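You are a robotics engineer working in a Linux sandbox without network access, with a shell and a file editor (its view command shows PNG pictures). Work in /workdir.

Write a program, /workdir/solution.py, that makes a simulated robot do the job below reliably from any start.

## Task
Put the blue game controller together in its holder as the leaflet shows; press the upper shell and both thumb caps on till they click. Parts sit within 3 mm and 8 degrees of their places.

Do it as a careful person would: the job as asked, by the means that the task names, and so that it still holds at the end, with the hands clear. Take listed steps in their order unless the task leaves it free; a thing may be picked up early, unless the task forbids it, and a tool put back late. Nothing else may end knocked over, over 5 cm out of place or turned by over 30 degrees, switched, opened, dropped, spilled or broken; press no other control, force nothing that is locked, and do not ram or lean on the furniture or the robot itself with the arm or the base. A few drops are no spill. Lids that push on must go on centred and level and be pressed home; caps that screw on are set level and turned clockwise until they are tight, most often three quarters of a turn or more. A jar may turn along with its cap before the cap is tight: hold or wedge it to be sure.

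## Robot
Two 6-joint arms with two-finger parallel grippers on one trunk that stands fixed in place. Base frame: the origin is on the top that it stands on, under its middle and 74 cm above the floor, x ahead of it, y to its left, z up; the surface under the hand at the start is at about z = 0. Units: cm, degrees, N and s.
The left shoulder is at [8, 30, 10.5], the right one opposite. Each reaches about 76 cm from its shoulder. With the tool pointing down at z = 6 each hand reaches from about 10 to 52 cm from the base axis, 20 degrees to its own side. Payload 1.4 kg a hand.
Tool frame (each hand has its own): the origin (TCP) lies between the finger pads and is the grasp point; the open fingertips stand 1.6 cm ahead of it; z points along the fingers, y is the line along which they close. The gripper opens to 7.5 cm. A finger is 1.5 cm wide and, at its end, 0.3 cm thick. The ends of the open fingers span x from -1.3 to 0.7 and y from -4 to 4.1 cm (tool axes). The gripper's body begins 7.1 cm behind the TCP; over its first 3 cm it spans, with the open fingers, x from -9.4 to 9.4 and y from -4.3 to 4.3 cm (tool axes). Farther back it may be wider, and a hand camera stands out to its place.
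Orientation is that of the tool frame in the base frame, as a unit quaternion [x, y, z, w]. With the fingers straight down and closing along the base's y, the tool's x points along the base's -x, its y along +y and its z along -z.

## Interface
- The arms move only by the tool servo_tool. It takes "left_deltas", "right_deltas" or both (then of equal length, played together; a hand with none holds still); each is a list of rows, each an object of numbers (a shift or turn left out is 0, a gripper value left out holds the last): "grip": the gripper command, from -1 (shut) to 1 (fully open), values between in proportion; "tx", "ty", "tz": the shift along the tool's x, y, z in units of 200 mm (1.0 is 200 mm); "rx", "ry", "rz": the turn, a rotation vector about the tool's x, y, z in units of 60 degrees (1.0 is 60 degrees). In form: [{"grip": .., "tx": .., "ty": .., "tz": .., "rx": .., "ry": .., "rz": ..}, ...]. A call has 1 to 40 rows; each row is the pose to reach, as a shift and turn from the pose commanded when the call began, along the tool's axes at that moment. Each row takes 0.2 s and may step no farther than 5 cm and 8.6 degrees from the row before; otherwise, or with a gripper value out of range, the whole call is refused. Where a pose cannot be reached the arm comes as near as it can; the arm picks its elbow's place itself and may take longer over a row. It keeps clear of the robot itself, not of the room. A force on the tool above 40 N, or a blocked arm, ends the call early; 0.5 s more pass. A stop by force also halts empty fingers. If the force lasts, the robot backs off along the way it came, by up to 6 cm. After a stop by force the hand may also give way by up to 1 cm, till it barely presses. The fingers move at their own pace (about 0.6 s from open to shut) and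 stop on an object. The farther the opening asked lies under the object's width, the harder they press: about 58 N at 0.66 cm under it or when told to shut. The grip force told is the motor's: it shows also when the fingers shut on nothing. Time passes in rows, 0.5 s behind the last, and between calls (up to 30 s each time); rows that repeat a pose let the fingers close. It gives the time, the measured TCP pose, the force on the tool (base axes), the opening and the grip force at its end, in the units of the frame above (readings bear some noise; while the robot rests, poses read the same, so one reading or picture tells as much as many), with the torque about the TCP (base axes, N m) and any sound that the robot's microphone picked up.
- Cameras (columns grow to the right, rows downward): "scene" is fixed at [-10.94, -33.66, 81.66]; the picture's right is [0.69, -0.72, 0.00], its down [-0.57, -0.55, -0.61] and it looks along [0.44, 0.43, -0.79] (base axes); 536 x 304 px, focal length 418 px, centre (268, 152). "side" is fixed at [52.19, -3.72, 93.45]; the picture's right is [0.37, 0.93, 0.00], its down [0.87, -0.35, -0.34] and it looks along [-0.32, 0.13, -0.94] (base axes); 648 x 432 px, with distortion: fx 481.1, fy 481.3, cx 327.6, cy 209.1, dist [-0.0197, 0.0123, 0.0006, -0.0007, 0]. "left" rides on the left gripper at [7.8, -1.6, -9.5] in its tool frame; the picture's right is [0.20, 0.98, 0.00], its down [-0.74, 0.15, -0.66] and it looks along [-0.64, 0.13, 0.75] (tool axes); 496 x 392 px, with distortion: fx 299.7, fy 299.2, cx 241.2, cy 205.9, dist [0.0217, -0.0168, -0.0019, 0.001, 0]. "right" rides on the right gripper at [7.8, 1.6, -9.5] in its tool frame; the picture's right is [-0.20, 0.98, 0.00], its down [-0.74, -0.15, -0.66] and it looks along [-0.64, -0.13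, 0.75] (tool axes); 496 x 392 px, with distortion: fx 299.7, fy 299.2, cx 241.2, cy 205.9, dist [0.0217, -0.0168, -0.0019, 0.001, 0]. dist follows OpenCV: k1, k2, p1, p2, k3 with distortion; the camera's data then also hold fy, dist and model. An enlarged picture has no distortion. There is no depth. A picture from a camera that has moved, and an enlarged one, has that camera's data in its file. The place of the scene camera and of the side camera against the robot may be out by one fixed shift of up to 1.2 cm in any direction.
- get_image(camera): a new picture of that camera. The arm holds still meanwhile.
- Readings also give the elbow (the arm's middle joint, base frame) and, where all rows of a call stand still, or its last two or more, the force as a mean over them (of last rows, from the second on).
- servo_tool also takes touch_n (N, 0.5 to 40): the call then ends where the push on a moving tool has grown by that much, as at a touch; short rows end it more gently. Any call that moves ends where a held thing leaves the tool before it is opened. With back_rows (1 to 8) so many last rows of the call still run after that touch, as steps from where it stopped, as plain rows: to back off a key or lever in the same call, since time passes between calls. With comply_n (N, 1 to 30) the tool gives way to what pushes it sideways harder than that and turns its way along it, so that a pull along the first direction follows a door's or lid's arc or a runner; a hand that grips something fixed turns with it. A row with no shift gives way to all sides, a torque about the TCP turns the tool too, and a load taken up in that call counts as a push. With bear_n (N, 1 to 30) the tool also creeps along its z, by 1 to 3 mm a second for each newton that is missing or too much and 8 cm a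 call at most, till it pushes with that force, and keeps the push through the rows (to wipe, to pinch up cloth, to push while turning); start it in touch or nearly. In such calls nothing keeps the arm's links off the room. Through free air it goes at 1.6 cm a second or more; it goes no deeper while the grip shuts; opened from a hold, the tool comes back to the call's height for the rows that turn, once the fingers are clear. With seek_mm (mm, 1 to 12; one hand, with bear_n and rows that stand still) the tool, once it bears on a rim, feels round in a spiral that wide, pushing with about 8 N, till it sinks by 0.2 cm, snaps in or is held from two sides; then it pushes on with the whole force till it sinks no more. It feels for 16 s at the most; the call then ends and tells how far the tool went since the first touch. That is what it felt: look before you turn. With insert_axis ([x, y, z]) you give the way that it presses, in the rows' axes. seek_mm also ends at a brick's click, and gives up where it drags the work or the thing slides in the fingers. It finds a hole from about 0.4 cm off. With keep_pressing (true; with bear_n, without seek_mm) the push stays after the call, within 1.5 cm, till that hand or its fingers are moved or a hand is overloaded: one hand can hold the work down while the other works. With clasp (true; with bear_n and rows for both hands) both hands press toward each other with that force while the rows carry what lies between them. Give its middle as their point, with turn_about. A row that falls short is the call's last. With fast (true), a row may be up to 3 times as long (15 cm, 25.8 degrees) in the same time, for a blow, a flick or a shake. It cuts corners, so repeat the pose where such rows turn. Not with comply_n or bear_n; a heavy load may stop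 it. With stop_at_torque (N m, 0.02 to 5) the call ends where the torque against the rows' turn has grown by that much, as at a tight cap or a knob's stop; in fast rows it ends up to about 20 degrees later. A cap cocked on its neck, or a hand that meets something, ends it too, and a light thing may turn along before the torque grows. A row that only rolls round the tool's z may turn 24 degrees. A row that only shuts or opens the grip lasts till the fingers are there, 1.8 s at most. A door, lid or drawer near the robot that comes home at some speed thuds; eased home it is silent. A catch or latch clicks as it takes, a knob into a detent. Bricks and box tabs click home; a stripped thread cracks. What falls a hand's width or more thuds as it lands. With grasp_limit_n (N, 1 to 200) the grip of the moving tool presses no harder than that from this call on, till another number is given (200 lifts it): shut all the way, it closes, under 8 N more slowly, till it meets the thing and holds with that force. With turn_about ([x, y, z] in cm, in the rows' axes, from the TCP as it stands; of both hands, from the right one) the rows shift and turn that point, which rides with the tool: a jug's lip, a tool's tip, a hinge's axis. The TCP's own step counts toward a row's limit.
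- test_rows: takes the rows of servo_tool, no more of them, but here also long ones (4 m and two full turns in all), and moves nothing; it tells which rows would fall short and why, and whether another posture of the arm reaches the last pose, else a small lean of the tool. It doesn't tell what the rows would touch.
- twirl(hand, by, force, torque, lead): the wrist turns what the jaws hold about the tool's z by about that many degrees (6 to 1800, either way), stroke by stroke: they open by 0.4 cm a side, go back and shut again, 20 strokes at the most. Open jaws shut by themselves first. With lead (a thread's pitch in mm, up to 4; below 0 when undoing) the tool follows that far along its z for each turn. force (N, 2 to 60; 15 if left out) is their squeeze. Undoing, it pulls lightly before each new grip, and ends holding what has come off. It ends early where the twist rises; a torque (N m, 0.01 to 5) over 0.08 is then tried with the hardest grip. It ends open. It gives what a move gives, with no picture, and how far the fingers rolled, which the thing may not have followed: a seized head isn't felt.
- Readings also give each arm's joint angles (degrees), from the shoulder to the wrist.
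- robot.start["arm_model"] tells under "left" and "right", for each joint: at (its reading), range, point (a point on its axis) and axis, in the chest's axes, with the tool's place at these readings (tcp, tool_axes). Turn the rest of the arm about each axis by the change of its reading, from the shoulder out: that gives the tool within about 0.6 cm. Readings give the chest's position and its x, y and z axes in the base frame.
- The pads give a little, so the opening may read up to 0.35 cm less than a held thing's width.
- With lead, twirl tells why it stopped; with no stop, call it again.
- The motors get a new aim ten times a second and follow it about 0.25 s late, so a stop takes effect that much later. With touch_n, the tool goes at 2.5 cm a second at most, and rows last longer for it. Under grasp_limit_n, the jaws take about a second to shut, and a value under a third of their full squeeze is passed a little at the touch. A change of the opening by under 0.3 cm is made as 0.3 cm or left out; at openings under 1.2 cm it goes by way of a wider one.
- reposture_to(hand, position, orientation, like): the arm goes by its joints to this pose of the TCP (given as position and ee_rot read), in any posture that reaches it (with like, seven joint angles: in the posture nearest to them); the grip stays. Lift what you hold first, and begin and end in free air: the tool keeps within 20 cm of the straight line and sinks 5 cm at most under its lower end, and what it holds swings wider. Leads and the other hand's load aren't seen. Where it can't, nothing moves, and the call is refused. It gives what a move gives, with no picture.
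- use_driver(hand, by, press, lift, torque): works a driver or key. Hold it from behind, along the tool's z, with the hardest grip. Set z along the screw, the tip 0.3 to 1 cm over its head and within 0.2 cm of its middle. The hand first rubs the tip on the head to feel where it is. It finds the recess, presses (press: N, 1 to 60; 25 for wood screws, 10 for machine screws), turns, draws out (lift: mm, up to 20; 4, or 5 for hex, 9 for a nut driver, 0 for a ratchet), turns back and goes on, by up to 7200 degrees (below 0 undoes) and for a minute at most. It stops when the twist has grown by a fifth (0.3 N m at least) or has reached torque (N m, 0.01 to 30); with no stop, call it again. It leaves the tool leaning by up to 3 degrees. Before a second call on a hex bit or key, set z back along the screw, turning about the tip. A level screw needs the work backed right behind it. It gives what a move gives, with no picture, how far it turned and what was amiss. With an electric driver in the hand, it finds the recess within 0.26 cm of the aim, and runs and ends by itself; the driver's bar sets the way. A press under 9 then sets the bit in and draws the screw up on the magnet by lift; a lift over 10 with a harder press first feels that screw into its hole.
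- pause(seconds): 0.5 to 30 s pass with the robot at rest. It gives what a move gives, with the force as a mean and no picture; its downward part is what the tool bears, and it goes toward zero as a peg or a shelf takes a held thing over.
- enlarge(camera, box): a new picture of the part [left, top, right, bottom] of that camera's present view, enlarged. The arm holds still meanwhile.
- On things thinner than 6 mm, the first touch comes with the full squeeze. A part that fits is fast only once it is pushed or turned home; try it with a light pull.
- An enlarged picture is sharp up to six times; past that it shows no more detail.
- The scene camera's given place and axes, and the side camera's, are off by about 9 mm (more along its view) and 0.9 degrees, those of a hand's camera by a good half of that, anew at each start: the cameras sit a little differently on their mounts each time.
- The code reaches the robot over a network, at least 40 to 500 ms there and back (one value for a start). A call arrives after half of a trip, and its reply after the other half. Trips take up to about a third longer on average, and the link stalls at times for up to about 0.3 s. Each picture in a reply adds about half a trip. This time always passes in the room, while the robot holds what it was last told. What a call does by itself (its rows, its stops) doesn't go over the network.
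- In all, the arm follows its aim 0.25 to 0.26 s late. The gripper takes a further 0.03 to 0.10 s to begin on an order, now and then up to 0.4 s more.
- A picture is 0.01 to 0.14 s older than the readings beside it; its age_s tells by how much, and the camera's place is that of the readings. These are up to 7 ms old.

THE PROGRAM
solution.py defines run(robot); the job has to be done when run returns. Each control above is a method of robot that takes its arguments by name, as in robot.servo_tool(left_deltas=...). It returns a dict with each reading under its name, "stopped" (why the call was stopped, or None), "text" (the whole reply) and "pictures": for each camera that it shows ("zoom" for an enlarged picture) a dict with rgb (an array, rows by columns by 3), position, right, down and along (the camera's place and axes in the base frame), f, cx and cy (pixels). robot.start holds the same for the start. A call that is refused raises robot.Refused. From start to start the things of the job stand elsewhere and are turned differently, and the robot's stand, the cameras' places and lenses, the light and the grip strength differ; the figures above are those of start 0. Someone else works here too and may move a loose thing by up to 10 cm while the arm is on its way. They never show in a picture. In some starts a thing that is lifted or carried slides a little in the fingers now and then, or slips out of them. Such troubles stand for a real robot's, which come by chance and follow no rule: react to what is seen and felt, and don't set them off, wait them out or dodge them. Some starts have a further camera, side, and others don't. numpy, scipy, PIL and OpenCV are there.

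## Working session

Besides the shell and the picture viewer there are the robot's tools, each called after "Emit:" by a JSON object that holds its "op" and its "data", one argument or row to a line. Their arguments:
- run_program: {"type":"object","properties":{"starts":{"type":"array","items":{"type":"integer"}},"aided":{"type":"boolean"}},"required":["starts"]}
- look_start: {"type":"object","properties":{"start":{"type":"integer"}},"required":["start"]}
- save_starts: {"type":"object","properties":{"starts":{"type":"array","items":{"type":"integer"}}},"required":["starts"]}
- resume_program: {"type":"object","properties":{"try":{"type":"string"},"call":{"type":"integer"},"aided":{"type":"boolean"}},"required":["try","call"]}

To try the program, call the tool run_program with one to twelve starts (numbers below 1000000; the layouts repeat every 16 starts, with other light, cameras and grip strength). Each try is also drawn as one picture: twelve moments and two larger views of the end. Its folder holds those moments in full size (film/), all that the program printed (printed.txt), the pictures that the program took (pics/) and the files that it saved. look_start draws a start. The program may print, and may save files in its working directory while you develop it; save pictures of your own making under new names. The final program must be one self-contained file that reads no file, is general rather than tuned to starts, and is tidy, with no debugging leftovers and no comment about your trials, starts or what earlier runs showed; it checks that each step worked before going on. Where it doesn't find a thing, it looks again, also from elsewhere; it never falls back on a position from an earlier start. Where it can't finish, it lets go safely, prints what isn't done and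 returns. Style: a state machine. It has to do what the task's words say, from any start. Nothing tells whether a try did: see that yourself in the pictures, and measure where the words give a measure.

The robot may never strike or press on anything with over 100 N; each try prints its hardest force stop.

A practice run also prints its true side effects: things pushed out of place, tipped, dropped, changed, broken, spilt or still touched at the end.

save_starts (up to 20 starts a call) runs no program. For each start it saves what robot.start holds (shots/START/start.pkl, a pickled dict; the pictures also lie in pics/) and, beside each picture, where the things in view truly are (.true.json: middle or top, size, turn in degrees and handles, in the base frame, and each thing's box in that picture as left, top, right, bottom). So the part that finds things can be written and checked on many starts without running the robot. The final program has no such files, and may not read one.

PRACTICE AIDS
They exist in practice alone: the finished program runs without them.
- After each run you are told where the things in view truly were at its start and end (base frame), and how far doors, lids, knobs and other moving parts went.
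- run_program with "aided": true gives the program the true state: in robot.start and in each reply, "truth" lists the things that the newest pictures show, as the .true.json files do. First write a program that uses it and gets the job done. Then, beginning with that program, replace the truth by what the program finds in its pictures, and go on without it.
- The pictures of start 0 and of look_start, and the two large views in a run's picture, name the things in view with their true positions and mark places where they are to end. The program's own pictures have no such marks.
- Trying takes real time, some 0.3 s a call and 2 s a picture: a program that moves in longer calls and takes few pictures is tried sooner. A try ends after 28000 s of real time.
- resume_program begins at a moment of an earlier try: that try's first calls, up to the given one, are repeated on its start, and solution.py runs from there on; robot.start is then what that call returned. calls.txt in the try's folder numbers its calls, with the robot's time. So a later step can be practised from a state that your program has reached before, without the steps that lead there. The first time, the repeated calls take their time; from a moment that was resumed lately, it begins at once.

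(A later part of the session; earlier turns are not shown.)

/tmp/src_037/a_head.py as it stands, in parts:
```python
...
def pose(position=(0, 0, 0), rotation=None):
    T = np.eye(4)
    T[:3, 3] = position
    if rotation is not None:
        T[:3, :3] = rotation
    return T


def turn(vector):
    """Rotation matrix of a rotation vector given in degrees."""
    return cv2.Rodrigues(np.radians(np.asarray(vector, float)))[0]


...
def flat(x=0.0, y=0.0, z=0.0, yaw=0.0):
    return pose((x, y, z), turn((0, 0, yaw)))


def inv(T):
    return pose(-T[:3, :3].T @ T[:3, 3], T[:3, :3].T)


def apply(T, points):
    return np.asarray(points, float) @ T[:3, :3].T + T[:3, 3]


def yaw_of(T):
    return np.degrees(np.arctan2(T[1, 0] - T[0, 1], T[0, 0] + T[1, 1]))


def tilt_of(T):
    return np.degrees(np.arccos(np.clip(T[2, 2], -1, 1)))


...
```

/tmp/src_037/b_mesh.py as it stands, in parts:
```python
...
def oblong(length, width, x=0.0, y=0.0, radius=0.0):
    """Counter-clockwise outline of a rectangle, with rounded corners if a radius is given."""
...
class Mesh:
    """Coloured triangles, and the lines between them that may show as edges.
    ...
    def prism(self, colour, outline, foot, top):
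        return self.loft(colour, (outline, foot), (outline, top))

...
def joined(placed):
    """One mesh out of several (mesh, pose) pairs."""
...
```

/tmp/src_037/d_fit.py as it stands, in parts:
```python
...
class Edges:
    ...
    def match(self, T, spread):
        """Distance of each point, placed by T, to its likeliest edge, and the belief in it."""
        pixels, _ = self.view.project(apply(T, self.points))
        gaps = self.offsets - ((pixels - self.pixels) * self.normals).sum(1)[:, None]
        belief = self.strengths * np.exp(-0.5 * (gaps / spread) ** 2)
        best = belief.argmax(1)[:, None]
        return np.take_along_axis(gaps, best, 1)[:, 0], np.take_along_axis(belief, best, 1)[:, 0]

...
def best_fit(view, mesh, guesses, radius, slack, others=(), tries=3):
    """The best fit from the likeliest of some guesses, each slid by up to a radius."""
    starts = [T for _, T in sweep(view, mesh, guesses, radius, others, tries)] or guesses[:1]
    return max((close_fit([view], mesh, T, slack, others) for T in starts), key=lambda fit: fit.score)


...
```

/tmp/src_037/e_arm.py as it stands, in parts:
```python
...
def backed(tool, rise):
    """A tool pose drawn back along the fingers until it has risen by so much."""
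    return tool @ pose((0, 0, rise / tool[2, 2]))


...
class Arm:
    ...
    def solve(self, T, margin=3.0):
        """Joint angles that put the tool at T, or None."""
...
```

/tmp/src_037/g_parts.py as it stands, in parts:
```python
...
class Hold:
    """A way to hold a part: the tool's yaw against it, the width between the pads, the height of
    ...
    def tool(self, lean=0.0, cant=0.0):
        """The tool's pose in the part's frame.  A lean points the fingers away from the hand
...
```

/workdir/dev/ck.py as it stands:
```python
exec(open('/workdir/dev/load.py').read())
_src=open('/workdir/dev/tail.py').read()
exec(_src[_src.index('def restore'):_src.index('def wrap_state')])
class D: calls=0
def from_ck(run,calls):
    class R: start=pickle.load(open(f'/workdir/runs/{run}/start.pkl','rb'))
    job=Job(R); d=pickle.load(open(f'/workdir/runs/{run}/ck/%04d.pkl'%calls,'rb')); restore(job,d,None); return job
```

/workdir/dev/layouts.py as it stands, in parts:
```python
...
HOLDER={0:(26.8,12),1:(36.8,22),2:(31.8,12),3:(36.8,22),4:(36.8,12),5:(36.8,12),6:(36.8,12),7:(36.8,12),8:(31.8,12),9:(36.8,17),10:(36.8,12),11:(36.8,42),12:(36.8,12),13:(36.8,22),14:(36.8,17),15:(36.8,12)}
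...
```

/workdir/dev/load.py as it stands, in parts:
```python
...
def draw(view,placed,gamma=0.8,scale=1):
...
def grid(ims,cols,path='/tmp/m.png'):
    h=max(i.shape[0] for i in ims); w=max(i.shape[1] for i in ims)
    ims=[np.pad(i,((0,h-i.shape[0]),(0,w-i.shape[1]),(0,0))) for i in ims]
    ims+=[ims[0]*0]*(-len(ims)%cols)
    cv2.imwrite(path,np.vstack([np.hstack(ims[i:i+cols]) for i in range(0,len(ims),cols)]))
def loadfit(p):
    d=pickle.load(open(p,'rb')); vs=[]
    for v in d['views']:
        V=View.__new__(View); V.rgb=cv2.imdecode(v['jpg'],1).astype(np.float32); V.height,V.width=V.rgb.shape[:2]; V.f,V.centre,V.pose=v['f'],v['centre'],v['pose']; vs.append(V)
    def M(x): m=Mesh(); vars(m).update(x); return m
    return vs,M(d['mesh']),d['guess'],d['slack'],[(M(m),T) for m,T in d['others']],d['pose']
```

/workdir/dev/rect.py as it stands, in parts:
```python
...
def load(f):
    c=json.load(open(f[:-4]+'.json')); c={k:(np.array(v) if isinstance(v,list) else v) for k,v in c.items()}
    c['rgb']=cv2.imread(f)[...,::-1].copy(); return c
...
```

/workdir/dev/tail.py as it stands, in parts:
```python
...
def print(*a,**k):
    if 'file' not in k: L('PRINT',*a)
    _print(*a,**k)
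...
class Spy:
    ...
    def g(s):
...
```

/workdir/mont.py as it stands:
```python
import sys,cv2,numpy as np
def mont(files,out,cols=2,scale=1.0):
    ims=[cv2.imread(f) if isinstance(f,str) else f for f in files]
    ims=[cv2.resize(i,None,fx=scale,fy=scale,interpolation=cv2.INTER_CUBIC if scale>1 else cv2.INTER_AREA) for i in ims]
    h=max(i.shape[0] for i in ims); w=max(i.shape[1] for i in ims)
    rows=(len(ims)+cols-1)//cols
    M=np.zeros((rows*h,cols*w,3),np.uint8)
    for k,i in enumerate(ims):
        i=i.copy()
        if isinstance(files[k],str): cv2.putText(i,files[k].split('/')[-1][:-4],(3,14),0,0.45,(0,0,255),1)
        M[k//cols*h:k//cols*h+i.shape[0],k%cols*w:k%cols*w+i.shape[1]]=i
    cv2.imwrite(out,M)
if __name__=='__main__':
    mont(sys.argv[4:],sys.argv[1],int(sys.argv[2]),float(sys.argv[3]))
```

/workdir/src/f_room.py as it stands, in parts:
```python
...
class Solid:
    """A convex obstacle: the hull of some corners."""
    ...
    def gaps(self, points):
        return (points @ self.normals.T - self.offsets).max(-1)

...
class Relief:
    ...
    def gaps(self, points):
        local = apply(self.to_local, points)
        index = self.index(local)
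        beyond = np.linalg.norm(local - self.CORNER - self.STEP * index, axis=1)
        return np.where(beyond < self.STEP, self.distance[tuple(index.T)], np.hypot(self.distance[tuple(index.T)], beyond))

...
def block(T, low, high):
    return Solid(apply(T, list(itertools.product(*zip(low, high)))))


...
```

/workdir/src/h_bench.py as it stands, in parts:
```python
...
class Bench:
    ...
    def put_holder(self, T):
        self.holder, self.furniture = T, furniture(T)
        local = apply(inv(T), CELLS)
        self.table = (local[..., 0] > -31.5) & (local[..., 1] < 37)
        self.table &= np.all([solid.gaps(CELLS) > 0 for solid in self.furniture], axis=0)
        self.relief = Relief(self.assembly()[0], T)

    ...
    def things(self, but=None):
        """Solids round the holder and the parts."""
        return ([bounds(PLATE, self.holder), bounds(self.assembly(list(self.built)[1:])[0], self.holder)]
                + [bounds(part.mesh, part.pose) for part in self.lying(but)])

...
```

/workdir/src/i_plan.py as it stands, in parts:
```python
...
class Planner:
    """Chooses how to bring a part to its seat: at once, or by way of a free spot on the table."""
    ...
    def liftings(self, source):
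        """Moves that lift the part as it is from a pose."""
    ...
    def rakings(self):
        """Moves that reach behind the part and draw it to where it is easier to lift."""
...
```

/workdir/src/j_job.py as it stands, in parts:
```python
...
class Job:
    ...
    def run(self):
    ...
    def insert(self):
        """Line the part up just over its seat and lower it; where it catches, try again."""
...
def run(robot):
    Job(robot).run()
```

```bash
cd /workdir && python3 - <<'E'
import pickle,numpy as np,subprocess
np.set_printoptions(precision=1,suppress=True,linewidth=200)
R=pickle.load(open('/tmp/like.pkl','rb'))
S=[x for x in R if 0.45<x['w2']<0.635]; S.sort(key=lambda x:x['w2'])
seen=set(); T=[]
for x in S:
    k=(x['path'].split('/')[3],x['name'],tuple(np.round(x['p'][:2]/3)))
    if k in seen: continue
    seen.add(k); T.append(x)
for x in T: print(x['path'][14:32],x['name'],x['cam'],x['state'],x['true'],'s %.2f w2 %.2f like %.2f'%(x['score'],x['w2'],x['like']),x['n'],x['tilt'],x['p'])
subprocess.run(['python3','mont.py','/tmp/m.png','7','0.5']+[x['path'][:-3]+'jpg' for x in T])
E
```

```text
038_start40/f/234_ left thumb cap scene search 0 s 0.56 w2 0.45 like 0.45 57 61.5 [37.  20.8  0.6]
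037_start22/f/009_ yellow motor left survey 0 s 0.48 w2 0.45 like 0.68 192 0.0 [42.4 -2.4 -0. ]
038_start34/f/369_ cross key left search 0 s 0.46 w2 0.45 like 0.60 147 169.3 [29.4  6.3  2.4]
038_start40/f/535_ left thumb cap side search 0 s 0.45 w2 0.45 like 0.62 65 73.0 [ 27.4 -29.    1. ]
036_start4/f/067_l yellow motor scene search 0 s 0.47 w2 0.46 like 0.64 98 0.0 [45.3 37.9 -0. ]
037_start29/f/278_ left thumb cap side search 0 s 0.40 w2 0.47 like 0.71 98 0.0 [ 33.2 -25.9  -0. ]
038_start40/f/385_ left thumb cap side search 0 s 0.50 w2 0.47 like 0.55 62 74.6 [ 21.8 -24.1   0.8]
037_start25/f/021_ board left survey 1 s 0.57 w2 0.47 like 0.52 567 0.6 [21.5 26.1  0. ]
036_start7/f/029_l board left survey 1 s 0.51 w2 0.47 like 0.69 374 0.5 [17.9 30.6  0. ]
037_start22/f/336_ left thumb cap left search 1 s 0.61 w2 0.48 like 0.77 126 68.6 [29.1 -1.8  1. ]
038_start41/f/339_ left thumb cap right search 0 s 0.53 w2 0.49 like 0.37 136 86.3 [ 26.1 -24.2   0.7]
038_start47/f/008_ board left survey 1 s 0.58 w2 0.49 like 0.23 557 0.1 [37.9 33.2 -0. ]
036_start15/f/017_ battery left survey 0 s 0.39 w2 0.51 like 0.20 130 16.6 [64.6 12.9  0.5]
038_start38/f/009_ yellow motor left survey 0 s 0.58 w2 0.52 like 0.67 140 0.0 [42.4 -2.4  0. ]
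038_start34/f/410_ cross key right approach 0 s 0.42 w2 0.52 like 0.51 101 21.4 [43.9 -7.8  0.2]
037_start16/f/239_ cross key left approach 1 s 0.58 w2 0.58 like 0.70 273 0.0 [12.9  8.4  0.4]
038_start47/f/189_ battery scene search 1 s 0.52 w2 0.59 like 0.52 227 0.6 [58.1 39.5 -0.6]
037_start22/f/079_ yellow motor scene search 0 s 0.50 w2 0.60 like 0.68 93 176.4 [27.6 15.9  2.3]
037_start16/f/196_ cross key right search 0 s 0.52 w2 0.60 like 0.69 254 100.8 [ 34.  -16.5   1.3]
037_start17/f/314_ left thumb cap scene search 0 s 0.61 w2 0.62 like 0.62 74 176.9 [45.  22.1  1.6]
037_start17/f/284_ left thumb cap left approach 0 s 0.64 w2 0.63 like 0.79 89 102.2 [45.4 22.6  1.2]
036_start2/f/274_l upper shell left approach 1 s 0.67 w2 0.63 like 0.78 323 0.9 [18.5  0.9  0.5]
038_start39/f/042_ cross key left survey 1 s 0.65 w2 0.63 like 0.63 425 0.0 [13.  24.2  0. ]
038_start32/f/120_ board left approach 1 s 0.67 w2 0.63 like 0.66 535 0.2 [28.8 35.   0.3]
036_start5/f/145_l key row right approach 1 s 0.63 w2 0.63 like 0.92 118 0.0 [ 60.2 -12.7   1.1]
```

View /tmp/m.png

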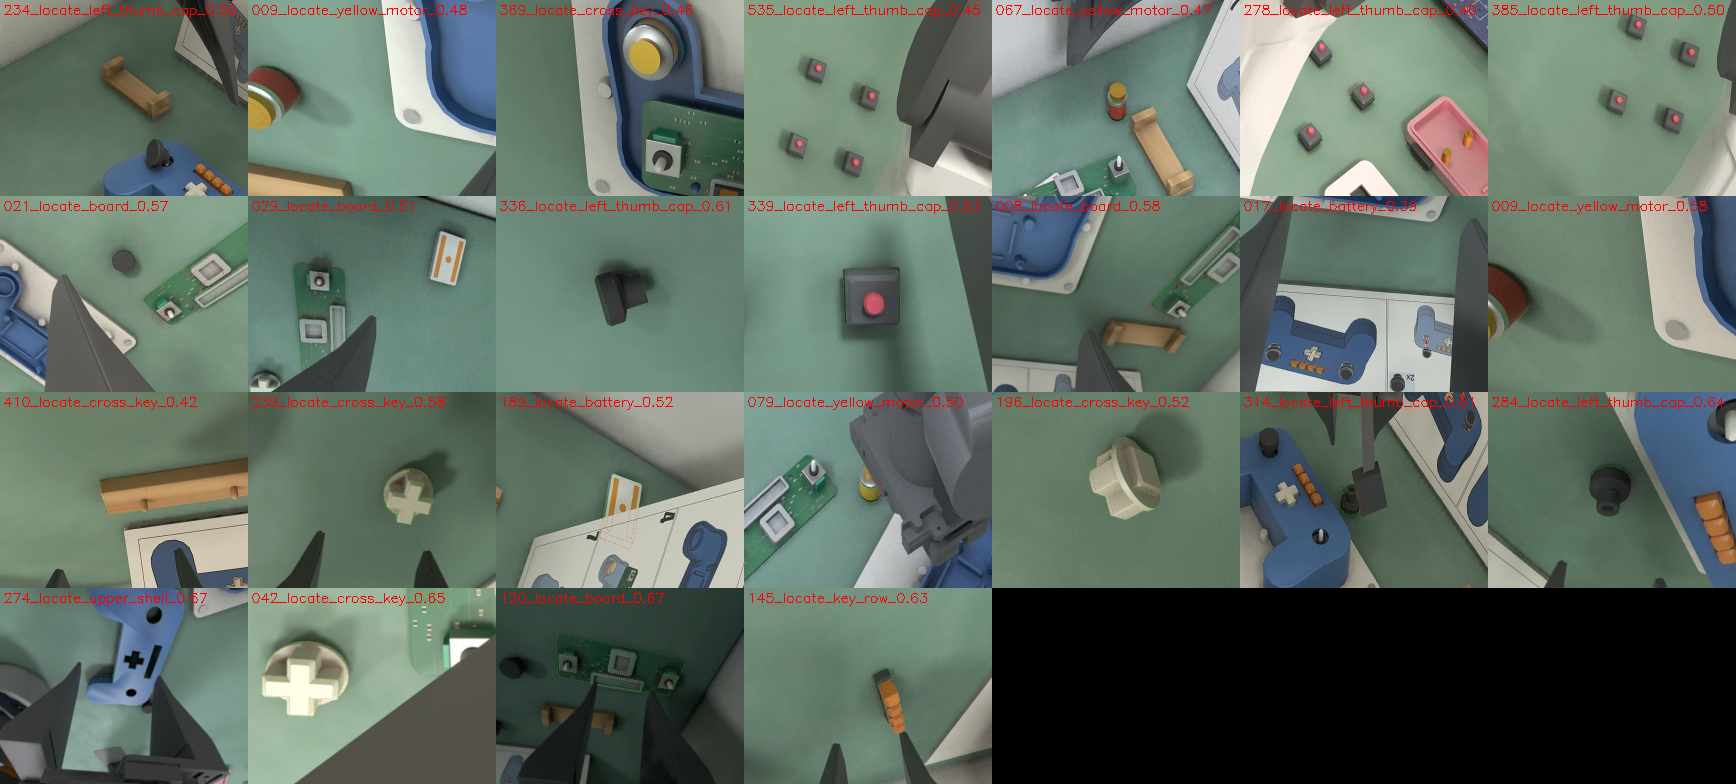

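```bash
cd /workdir && ./lg 038_start34 zzz 170 | awk '/== plan cross key/{f=1} f' | head -12; ./lg 038_start34 | grep -B12 -A8 "left the tool" | head -60; python3 -c "
import pickle;s=pickle.load(open('shots/2/start.pkl','rb'));print(s['arm_model']['left']['range'])"; ls runs/038_start34/
```

```text
[346 651s] == plan cross key (t 0)
[346 651s] move left cross key cost 0.3 (45, 2.12, [0.0, 0.0]) open 3.7 tool yaw -23 tilt 0 from [10.09 9.43 0. ] tilt 0 spot (array([19., 5.]), -150, 0) 
[346 651s] == approach cross key (t 0)
[349 657s] #163 locate cross key score 0.05 n 138 at [13.55 6.75 0.02] yaw 20.4 tilt 0.0 moved [ 0.32 -0.32 0.02 0. 0. -2.09] left
[349 657s] PRINT cross key: the cross key isn't where it was seen
[349 657s] == recover cross key (t 0)
[355 662s] == plan cross key (t 0)
[355 662s] == search cross key (t 0)
[363 680s] #168 sight_holder assembly score 0.70 n 503 at [33.3 12.46 0.32] yaw -88.8 tilt 0.8 moved [-0.26 0.01 0.32 -0.47 -0.7 0.99] 
[364 684s] #171 sight_holder assembly score 0.74 n 178 at [29.93 13.75 0.96] yaw -89.8 tilt 1.1 moved [-0.42 -0.79 0.96 1.1 0.11 -0.09] 
[365 687s] #173 locate cross key score 0.20 n 162 at [43.24 -1.63 0.05] yaw 36.7 tilt 0.0 moved [-0.03 0.01 0.05 0. -0. -0.76] scene
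[366 690s] #174 sight_holder assembly score 0.41 n 214 at [30.37 11.95 -0.02] yaw -90.1 tilt 0.3 moved [-0.12 0.05 -0.02 0.06 0.31 -0.38] 
[164 387s] == approach board (t 0)
[168 400s] move left board cost -0.0 (90, 2.4, [0.0, -0.8]) open 4.0 tool yaw 51 tilt 13 from [39.22 33.88 1.05] tilt 16 spot (array([16.5, 0. ]), -150, 0) AT
[169 401s] == come_down board (t 0)
[179 409s] == grasp board (t 198)
[182 414s] == set_aside board (t 201)
[192 426s] == plan board (t 214)
[192 427s] move left board cost 0.1 (90, 2.4, [0.0, -0.8]) open 4.0 tool yaw -60 tilt 0 from [16.72 -0.36 0. ] tilt 0 spot None 
[192 427s] == approach board (t 214)
[196 434s] move left board cost -2.4 (90, 2.4, [0.0, -0.8]) open 4.0 tool yaw -62 tilt 0 from [16.9 -0.19 0. ] tilt 0 spot None AT
[197 434s] == come_down board (t 0)
[206 441s] == grasp board (t 227)
[209 445s] == carry board (t 230)
[210 447s] STOP stopped in row 6 (left hand): the held thing left the tool; the commanded pose is now the measured one
[210 447s] SAYS ['stopped in row 6 (left hand): the held thing left the tool; the commanded pose is now the measured one']
[210 447s] PRINT board: stopped in row 6 (left hand): the held thing left the tool; the commanded pose is now the measured one
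[210 447s] == recover board (t 233)
[217 451s] PRINT board: slipped out of the fingers
[217 451s] == plan board (t 235)
[217 451s] == search board (t 235)
[220 464s] == plan board (t 0)
[220 464s] == review board (t 0)
[225 469s] reckoned off [-0.02 0. 0.02] shift [ 0.05 -0.02 -0.1 ]
[230 477s] reckoned off [0.02 0.03 0.01] shift [ 0.02 -0.03 -0.06]
[[-148.0, 173.0], [-88.0, 118.0], [0.0, 0.0], [2.0, 175.0], [-88.0, 88.0], [2.0, 178.0], [-118.0, 118.0]]
calls.txt
ck
f
film
film.png
log.txt
pics
post0216.jpg
post0355.jpg
post0504.jpg
post0583.jpg
post0634.jpg
post0689.jpg
post0775.jpg
printed.txt
solution.py
start.pkl
```

View /workdir/runs/038_start34/film.png

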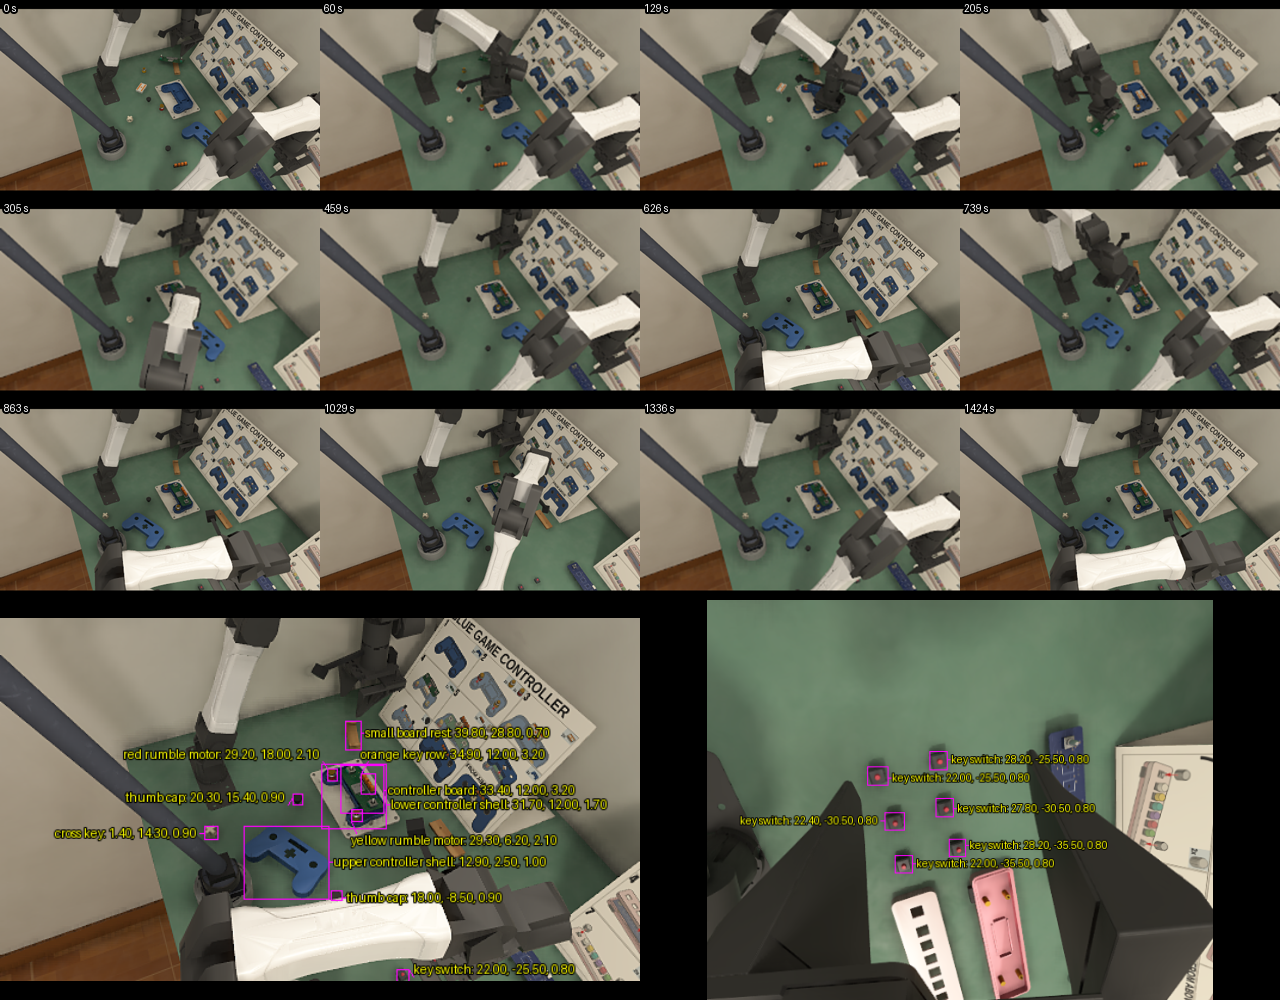

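```bash
cd /workdir && ./lg 038_start47 zzz 170 | grep "battery" | head -12; cat > /tmp/t.py <<'E'
exec(open('/workdir/dev/ck.py').read())
import re
n=[int(re.match(r'\[(\d+)',l).group(1)) for l in open('/workdir/runs/038_start47/log.txt') if '== plan battery' in l][0]
job=from_ck('038_start47',n); b=job.bench; p=b.parts[2]; print(b.holder[:3,3],yaw_of(b.holder),p.pose[:3,3],yaw_of(p.pose))
for side in (22,21,20):
    def furniture(holder):
        section = [(15.2, -5), (27.3, 26.5), (37, 26.5), (37, -5)]
        stands = [Solid(apply(holder, [(middle + x, y, z) for x in (-side, 21) for y, z in section])) for middle in (0, 62)]
        return stands + [block(holder, (-60, -99, -9), (-33.5, 99, 150)), block(np.eye(4), (-4.5, -4.5, -9), (4.5, 4.5, 40))]
    b.put_holder(b.holder); P=Planner(b,p)
    print(side,[(round(m.cost,1),m.hold.yaw,round(180-tilt_of(m.source@m.grasp))) for m in sorted(P.liftings(p.pose),key=lambda m:m.cost)[:4]],[(round(m.cost,1),m.hold.yaw,round(180-tilt_of(m.source@m.grasp))) for m in P.rakings()])
for st in range(16):
    print(st,HOLDER[st],[(np.round(np.array(t['centre'][:2])-HOLDER[st],1).tolist(),t['yaw']) for t in things(st) if t['name']=='leaflet'])
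E
python3 /tmp/t.py
```

```text
[14 57s] #9 locate battery score 0.32 n 445 at [37.57 32.98 0.19] yaw 162.2 tilt 23.6 moved [ 0.18 0.27 -0.18 8.52 -4.56 -1.6 ] left
[17 90s] #13 locate battery score 0.28 n 341 at [48.56 -3.34 -0.1 ] yaw 89.9 tilt 0.8 moved [ 0.09 -0.14 -0.1 -0.29 0.71 -0.1 ] left
[18 97s] #14 locate battery score 0.18 n 181 at [54.4 11.25 0.02] yaw 180.0 tilt 0.2 moved [ 0.57 -0.27 0.02 0. 0.24 7.46] left
[25 151s] #25 locate battery score 0.08 n 497 at [ 17.48 -13.01 -0.23] yaw 50.9 tilt 1.1 moved [-0.14 -0.25 -0.23 0.62 0.87 -1.57] left
[26 168s] #27 locate battery score 0.28 n 416 at [48.35 -3.38 -0.02] yaw 90.0 tilt 0.8 moved [ 0.03 0.05 -0.02 -0.17 0.77 -7.45] left
[27 173s] #28 locate battery score 0.27 n 156 at [48.46 -5.54 -0.08] yaw 90.4 tilt 0.3 moved [-0.06 -0.43 -0.08 0.19 0.24 0.43] left
[40 221s] #42 locate battery score 0.22 n 408 at [36.83 32.67 0.54] yaw 163.8 tilt 1.1 moved [-0.3 0.08 0.54 -0.51 -1.01 -1.17] left
[41 231s] #43 locate battery score 0.19 n 484 at [44.91 29.83 0.42] yaw 90.2 tilt 1.1 moved [-0.36 0.13 0.42 0.16 -1.06 0.21] left
[42 236s] #44 locate battery score 0.23 n 221 at [45.12 29.74 0.19] yaw 90.2 tilt 0.7 moved [-0.68 0.22 0.19 0.11 -0.65 0.17] left
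[43 240s] #45 locate battery score 0.75 n 323 at [58.39 38.72 -0.16] yaw 100.9 tilt 0.9 moved [ 0.26 0.09 -0.16 0.25 0.86 -4.06] left
[56 266s] found battery (array([58.39, 38.72, 0. ]), 101)
[148 383s] == plan battery (t 0)Traceback (most recent call last):
  File "/tmp/t.py", line 4, in <module>
    job=from_ck('038_start47',n); b=job.bench; p=b.parts[2]; print(b.holder[:3,3],yaw_of(b.holder),p.pose[:3,3],yaw_of(p.pose))
                                                                                                   ~~~~~~^^^^^^
TypeError: 'NoneType' object is not subscriptable
```

```bash
cd /workdir && python3 mont.py /tmp/m.png 3 1.0 shots/15/pics/000_scene.png $(ls runs/037_start15/film/*.png | sed -n '3,5p') $(ls runs/037_start15/f/*come_down_battery*.jpg | head -3 | tail -2); ./lg 037_start15 zzz 200 | grep -A32 "== plan battery" | head -50 | grep "move \|==\|STOP"
```

```text
[148 290s] == plan battery (t 0)
[148 291s] move left battery cost 17.6 (270, 1.5, [-0.0, -2.5]) open 1.5 tool yaw 11 tilt 36 from [58.45 38.95 0. ] tilt 0 spot None [-8.84 -1.68 0. ] 
[148 291s] == approach battery (t 0)
[152 299s] move left battery cost 24.7 (270, 1.5, [-0.0, -2.5]) open 1.5 tool yaw 9 tilt 43 from [58.6 39.77 0.76] tilt 2 spot None [-8.88 -1.44 0.06] AT
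[153 300s] == come_down battery (t 0)
[163 308s] == rake battery (t 192)
[167 313s] == plan battery (t 199)
[167 313s] move left battery cost 9.5 (90, 4.8, [0.0, 0.0]) open 5.7 tool yaw 9 tilt 36 from [51.21 38.62 0.88] tilt 2 spot (array([31.5, 27.5]), -120, 0) AT
[167 313s] == approach battery (t 199)
[171 320s] move left battery cost 10.8 (90, 4.8, [0.0, 0.0]) open 5.7 tool yaw 9 tilt 36 from [50.7 38.37 0. ] tilt 0 spot (array([31.5, 27.5]), -120, 0) AT
[172 321s] == come_down battery (t 0)
[182 328s] == grasp battery (t 214)
[185 332s] == set_aside battery (t 218)
[196 343s] == plan battery (t 230)
[196 343s] move left battery cost 0.2 (90, 4.8, [0.0, 0.0]) open 6.4 tool yaw -30 tilt 0 from [31.78 27.58 0. ] tilt 0 spot None 
[196 343s] == approach battery (t 230)
[200 349s] move left battery cost -2.3 (90, 4.8, [0.0, 0.0]) open 6.4 tool yaw -29 tilt 0 from [31.7 27.43 -0. ] tilt 0 spot None AT
[201 349s] == come_down battery (t 0)
[211 356s] == grasp battery (t 244)
[214 360s] == carry battery (t 248)
[218 365s] == insert battery (t 0)
```

View /tmp/m.png

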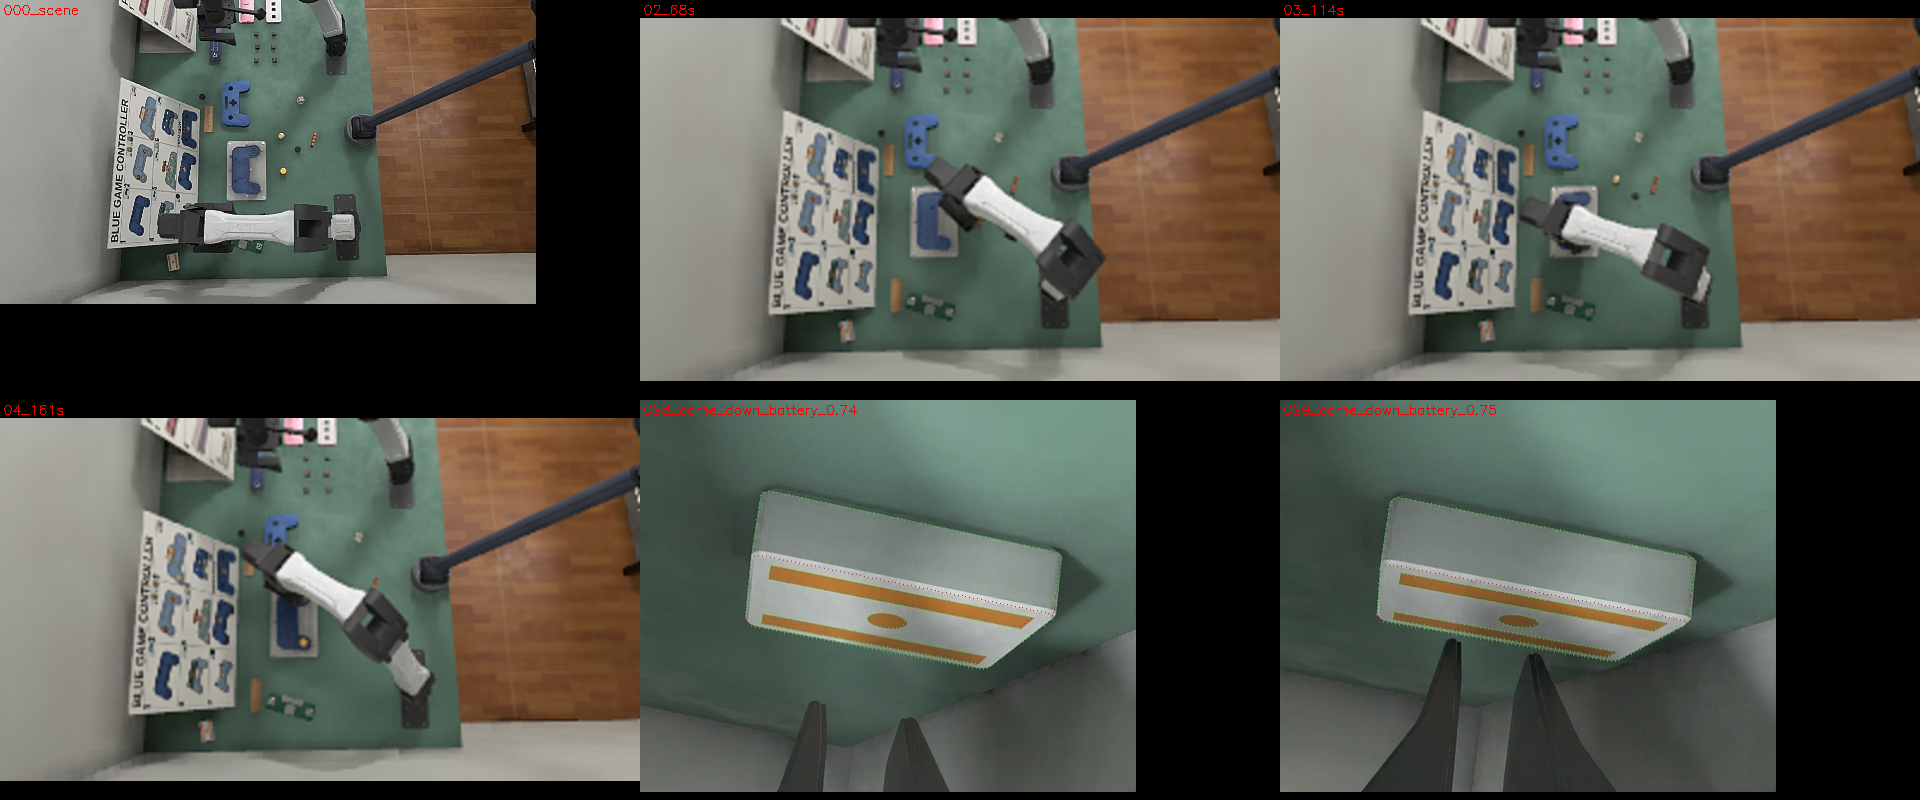

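```bash
cd /workdir && cat > /tmp/t.py <<'E'
exec(open('/workdir/dev/ck.py').read())
job=from_ck('038_start47',148); b=job.bench; p=b.parts[2]; print(b.holder[:3,3],yaw_of(b.holder))
for side in (22,21):
  for dy in (0,0.8):
    p.pose=flat(58.39,38.72+dy,0,101)
    def furniture(holder):
        section = [(15.2, -5), (27.3, 26.5), (37, 26.5), (37, -5)]
        stands = [Solid(apply(holder, [(middle + x, y, z) for x in (-side, 21) for y, z in section])) for middle in (0, 62)]
        return stands + [block(holder, (-60, -99, -9), (-33.5, 99, 150)), block(np.eye(4), (-4.5, -4.5, -9), (4.5, 4.5, 40))]
    b.put_holder(b.holder); P=Planner(b,p)
    print(side,dy,[(round(m.cost,1),m.hold.yaw,round(180-tilt_of(m.source@m.grasp))) for m in sorted(P.liftings(p.pose),key=lambda m:m.cost)[:4]],[(round(m.cost,1),m.hold.yaw,round(180-tilt_of(m.source@m.grasp))) for m in P.rakings()])
    R=P.rooms[b.left]
    for yaw in (260,270,280):
      for lean in (27,36,43):
        behind = turn((0, 0, yaw))[:, 0]; reach = (p.outline @ behind).max() + 1.0
        T=p.pose@Hold(yaw, 1.5, 0.35, reach * behind[:2]).tool(lean); out=[]
        for S in (T,backed(T,5.5)):
            q=R.arm.solve(S)
            if q is None: out.append(None); continue
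            balls=R.arm.balls(q,1.5,S); g=[(t.gaps(balls[:,:3])-balls[:,3]) for t in R.fixed]
            out.append([(round(x.min(),1),int(x.argmin())) for x in (g[0],g[2])])
        if dy==0 and side==21: print('   ',yaw,lean,out)
for st in range(16):
    print(st,HOLDER[st],[(np.round(np.array(t['centre'][:2])-HOLDER[st],1).tolist(),t['yaw']) for t in things(st) if t['name']=='leaflet'])
E
python3 /tmp/t.py | sed 's/np.float64//g'
```

```text
[36.29 11.43  0.  ] -89.87981606856458
22 0 [] []
22 0.8 [] []
21 0 [((32.0), 90, 36)] []
    260 27 [[((1.9), 62), ((1.8), 151)], [((1.9), 41), ((1.8), 151)]]
    260 36 [[((1.9), 52), ((1.9), 19)], [((1.9), 21), ((1.9), 151)]]
    260 43 [[((1.9), 61), ((1.9), 19)], [((3.0), 129), ((2.0), 19)]]
    270 27 [[((1.4), 62), ((0.7), 19)], [((1.8), 41), ((1.2), 19)]]
    270 36 [[((1.5), 52), ((1.0), 19)], [((2.0), 21), ((1.8), 19)]]
    270 43 [[((1.3), 61), ((1.3), 19)], [((2.7), 11), ((2.3), 19)]]
    280 27 [[((1.2), 62), ((-0.4), 19)], [((1.3), 51), ((0.6), 19)]]
    280 36 [[((1.1), 62), ((0.2), 19)], [((1.6), 31), ((1.7), 19)]]
    280 43 [[((0.9), 52), ((0.8), 19)], [((1.9), 11), ((2.6), 19)]]
21 0.8 [] []
0 (26.8, 12) [([26.8, 0.0], -90.0)]
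1 (36.8, 22) []
2 (31.8, 12) []
3 (36.8, 22) []
4 (36.8, 12) []
5 (36.8, 12) []
6 (36.8, 12) []
7 (36.8, 12) []
8 (31.8, 12) []
9 (36.8, 17) []
10 (36.8, 12) []
11 (36.8, 42) [([26.8, -62.0], -90.0)]
12 (36.8, 12) []
13 (36.8, 22) []
14 (36.8, 17) []
15 (36.8, 12) []
```

```bash
cd /workdir && cat dev/layouts.py; ls shots shots/4 shots/4/pics; python3 - <<'E'
import json,glob,sys
sys.path.insert(0,'dev'); from layouts import *
for st in range(16):
    S=set()
    for f in glob.glob(f'shots/{st}/pics/*.true.json'):
        d=json.load(open(f)); d=d if isinstance(d,list) else d.get('things',d)
        for t in d:
            if 'leaflet' in t['name'] or 'rest' in t['name']: S.add((t['name'][:9],round(t['centre'][0]-HOLDER[st][0],1),round(t['centre'][1]-HOLDER[st][1],1),t['yaw']))
    print(st,sorted(S))
E
```

```text
import json,glob
HOLDER={0:(26.8,12),1:(36.8,22),2:(31.8,12),3:(36.8,22),4:(36.8,12),5:(36.8,12),6:(36.8,12),7:(36.8,12),8:(31.8,12),9:(36.8,17),10:(36.8,12),11:(36.8,42),12:(36.8,12),13:(36.8,22),14:(36.8,17),15:(36.8,12)}
def things(st):
    out={}
    for f in glob.glob(f'/workdir/shots/{st}/pics/*.true.json'):
        for t in json.load(open(f))['things']: out[(t['name'],tuple(t['centre']))]=t
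    return list(out.values())
PN=('red rumble motor','yellow rumble motor','battery pack','controller board','orange key row','cross key','upper controller shell','thumb cap')
shots:
0
1
10
11
12
13
14
15
2
3
4
5
6
7
8
9

shots/4:
pics
start.pkl

shots/4/pics:
000_left.json
000_left.png
000_left.true.json
000_right.json
000_right.png
000_right.true.json
000_scene.json
000_scene.png
000_scene.true.json
000_side.json
000_side.png
000_side.true.json
0 [('leaflet', 26.8, 0.0, -90.0), ('small boa', 9.7, 19.0, -90.0)]
1 [('small boa', 9.7, 19.0, -90.0)]
2 [('long boar', 10.2, -47.0, -90.0), ('small boa', 8.0, 16.8, -109.0)]
3 [('long boar', 10.2, -47.0, -90.0), ('small boa', 8.7, 12.5, -101.0)]
4 [('long boar', 10.2, -47.0, -90.0), ('small boa', 9.7, 19.0, -90.0)]
5 [('long boar', 10.2, -47.0, -90.0), ('small boa', 7.9, 16.6, -102.0)]
6 [('long boar', 10.2, -47.0, -90.0), ('small boa', 9.7, 19.0, -90.0)]
7 [('long boar', 10.2, -47.0, -90.0), ('small boa', 9.7, 19.0, -90.0)]
8 [('small boa', 9.7, 19.0, -90.0)]
9 [('small boa', 9.7, 19.0, -90.0)]
10 [('long boar', 10.2, -47.0, -90.0), ('small boa', 12.7, 21.1, -89.0)]
11 [('leaflet', 26.8, -62.0, -90.0), ('small boa', 3.5, 20.3, -72.0)]
12 [('small boa', 9.7, 19.0, -90.0)]
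13 [('long boar', 10.2, -47.0, -90.0), ('small boa', 9.7, 19.0, -90.0)]
14 [('long boar', 10.2, -47.0, -90.0), ('small boa', 9.7, 19.0, -90.0)]
15 [('long boar', 10.2, -47.0, -90.0), ('small boa', 9.7, 19.0, -90.0)]
```

```bash
cd /workdir && cat src/b_mesh.py | sed -n 1,109p; ls runs/038_start36/f | head -5
```

```text
# ---------------------------------------------------------------- meshes

def circle(radius, x=0.0, y=0.0, corners=20):
    a = np.arange(corners) * 2 * np.pi / corners
    radius *= 1 + (np.pi / corners) ** 2 / 3
    return np.c_[x + radius * np.cos(a), y + radius * np.sin(a)]


def oblong(length, width, x=0.0, y=0.0, radius=0.0):
    """Counter-clockwise outline of a rectangle, with rounded corners if a radius is given."""
    points = []
    for k, (sx, sy) in enumerate(((1, 1), (-1, 1), (-1, -1), (1, -1))):
        for a in np.radians(90 * k + np.linspace(0, 90, 4 if radius else 1)):
            points.append((x + sx * (length / 2 - radius) + radius * np.cos(a),
                           y + sy * (width / 2 - radius) + radius * np.sin(a)))
    return np.array(points)


def cross(length, width, x=0.0, y=0.0):
    a, b = length / 2, width / 2
    quarter = np.array([a - 1j * b, a + 1j * b, b + 1j * b])
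    points = np.concatenate([quarter * 1j ** k for k in range(4)])
    return np.c_[x + points.real, y + points.imag]


def inset(outline, by):
    side = np.roll(outline, -1, 0) - outline
    ahead = np.c_[-side[:, 1], side[:, 0]] / np.linalg.norm(side, axis=1)[:, None]
    behind = np.roll(ahead, 1, 0)
    return outline + by * (ahead + behind) / (1 + (ahead * behind).sum(1))[:, None]


def triangulate(outline):
    """Ear clipping of a counter-clockwise polygon."""
    def area(a, b, c):
        return (b[0] - a[0]) * (c[..., 1] - a[1]) - (b[1] - a[1]) * (c[..., 0] - a[0])

    left, triangles = list(range(len(outline))), []
    while len(left) > 2:
        for k in range(len(left)):
            ear = [left[k - 2], left[k - 1], left[k]]
            a, b, c = outline[ear]
            rest = outline[[i for i in left if i not in ear]]
            inside = (area(a, b, rest) > 0) & (area(b, c, rest) > 0) & (area(c, a, rest) > 0)
            if area(a, b, c) > 0 and not inside.any():
                break
        triangles.append(ear)
        left.remove(ear[1])
    return triangles


SOLID, PIERCED, MOUTH = range(3)


class Mesh:
    """Coloured triangles, and the lines between them that may show as edges.

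    A line of sight that passes both mouths of a hole goes on through all pierced faces.
    """

    def __init__(self):
        self.points = np.zeros((0, 3))
        self.faces = np.zeros((0, 3), int)
        self.colours = np.zeros((0, 3))
        self.kinds = np.zeros(0, int)
        self.lines = np.zeros((0, 2), int)

    def loft(self, colour, *rings, kind=SOLID):
        """Skin rings of (outline, height[, colour from here on]) and close both ends."""
        n = len(rings[0][0])
        here = np.arange(n)
        after = (here + 1) % n
        for k, (outline, height, *paint) in enumerate(rings):
            colour = paint[0] if paint else colour
            first = len(self.points)
            self.points = np.vstack([self.points, np.c_[outline, np.broadcast_to(height, n)]])
            lines = [np.c_[here, after]]
            if k < len(rings) - 1:
                faces = np.vstack([np.c_[here, after, after + n], np.c_[here, after + n, here + n]])
                lines.append(np.c_[here, here + n])
            else:
                faces = np.array(triangulate(outline))
            if k == 0 and len(rings) > 1:
                faces = np.vstack([faces, np.array(triangulate(outline))[:, ::-1]])
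            self.faces = np.vstack([self.faces, faces + first])
            self.lines = np.vstack([self.lines, np.vstack(lines) + first])
            self.colours = np.vstack([self.colours, np.tile(colour, (len(faces), 1))])
            self.kinds = np.r_[self.kinds, np.full(len(faces), kind)]
        return self

    def prism(self, colour, outline, foot, top):
        return self.loft(colour, (outline, foot), (outline, top))

    def patch(self, colour, outline, height, kind=SOLID):
        return self.loft(colour, (outline, height + 0.002), kind=kind)


def joined(placed):
    """One mesh out of several (mesh, pose) pairs."""
    whole = Mesh()
    for mesh, T in placed:
        whole.faces = np.vstack([whole.faces, mesh.faces + len(whole.points)])
        whole.lines = np.vstack([whole.lines, mesh.lines + len(whole.points)])
        whole.colours = np.vstack([whole.colours, mesh.colours])
        whole.kinds = np.r_[whole.kinds, mesh.kinds]
        whole.points = np.vstack([whole.points, apply(T, mesh.points)])
    return whole


001_top.pkl
001_top.png
002_sight_holder_assembly_0.74.jpg
002_sight_holder_assembly_0.74.pkl
003_sight_holder_assembly_0.74.jpg
```

```bash
cd /workdir && cat > dev/leaf.py <<'E'
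exec(open('/workdir/dev/load.py').read())
def leaflet_mesh(w=42.0,y0=17.15,y1=27.9,h=26.5):
    L=np.hypot(y1-y0,h); a=np.degrees(np.arctan2(h,y1-y0))
    return joined([(Mesh().prism((215,212,205),oblong(w,L,0,L/2),-0.3,0),pose((0,y0,0.1),turn((a,0,0))))])
M=leaflet_mesh(); ims=[]
for d in sorted(glob.glob('/workdir/runs/038_*')):
    f=sorted(glob.glob(d+'/f/*sight_holder*.pkl'))[0]
    vs,mesh,guess,slack,others,T=loadfit(f); v=vs[0]
    H=flat(*T[:2,3],0,yaw_of(T)); v.pose=H@inv(T)@v.pose
    t0=time.time()
    fit=best_fit(v,M,[H@flat(0,17,0,y)@flat(0,-17) for y in (-6,-4,-2,0,2,4,6)],6.0,(2,2,0.3,1,1,3),others)
    rel=inv(H)@fit.pose
    print(d[-7:],'%.2f'%fit.score,fit.count,apply(rel,(0,17.15,0))-(0,17.15,0),'%.1f'%yaw_of(rel),'%.1fs'%(time.time()-t0))
    ims.append(draw(v,[(M,fit.pose)]+others))
grid(ims,4)
E
python3 dev/leaf.py
```

```text
start32 0.58 97 [-0.22  0.1   0.29] -0.0 0.1s
start33 0.61 131 [-0.95 -0.38  0.08] -0.7 0.1s
start34 0.73 43 [-3.59  0.5   0.02] -0.0 0.1s
start35 0.68 87 [ 1.02 -0.86  0.04] 0.3 0.1s
start36 0.56 125 [-3.51 -0.56  0.06] 1.4 0.1s
start37 0.74 112 [-3.73 -1.22  0.06] 1.8 0.1s
start38 0.69 62 [ 2.63 -0.12  0.05] 1.6 0.1s
start39 0.77 68 [ 2.9  -0.19  0.04] 0.5 0.1s
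start40 0.78 68 [0.85 0.43 0.01] 0.0 0.1s
start41 0.75 68 [ 2.24 -0.45  0.02] -0.5 0.1s
start42 0.67 67 [-0.96  0.53  0.  ] -0.4 0.1s
start47 0.73 76 [ 3.75 -1.58  0.02] 0.3 0.1s
```

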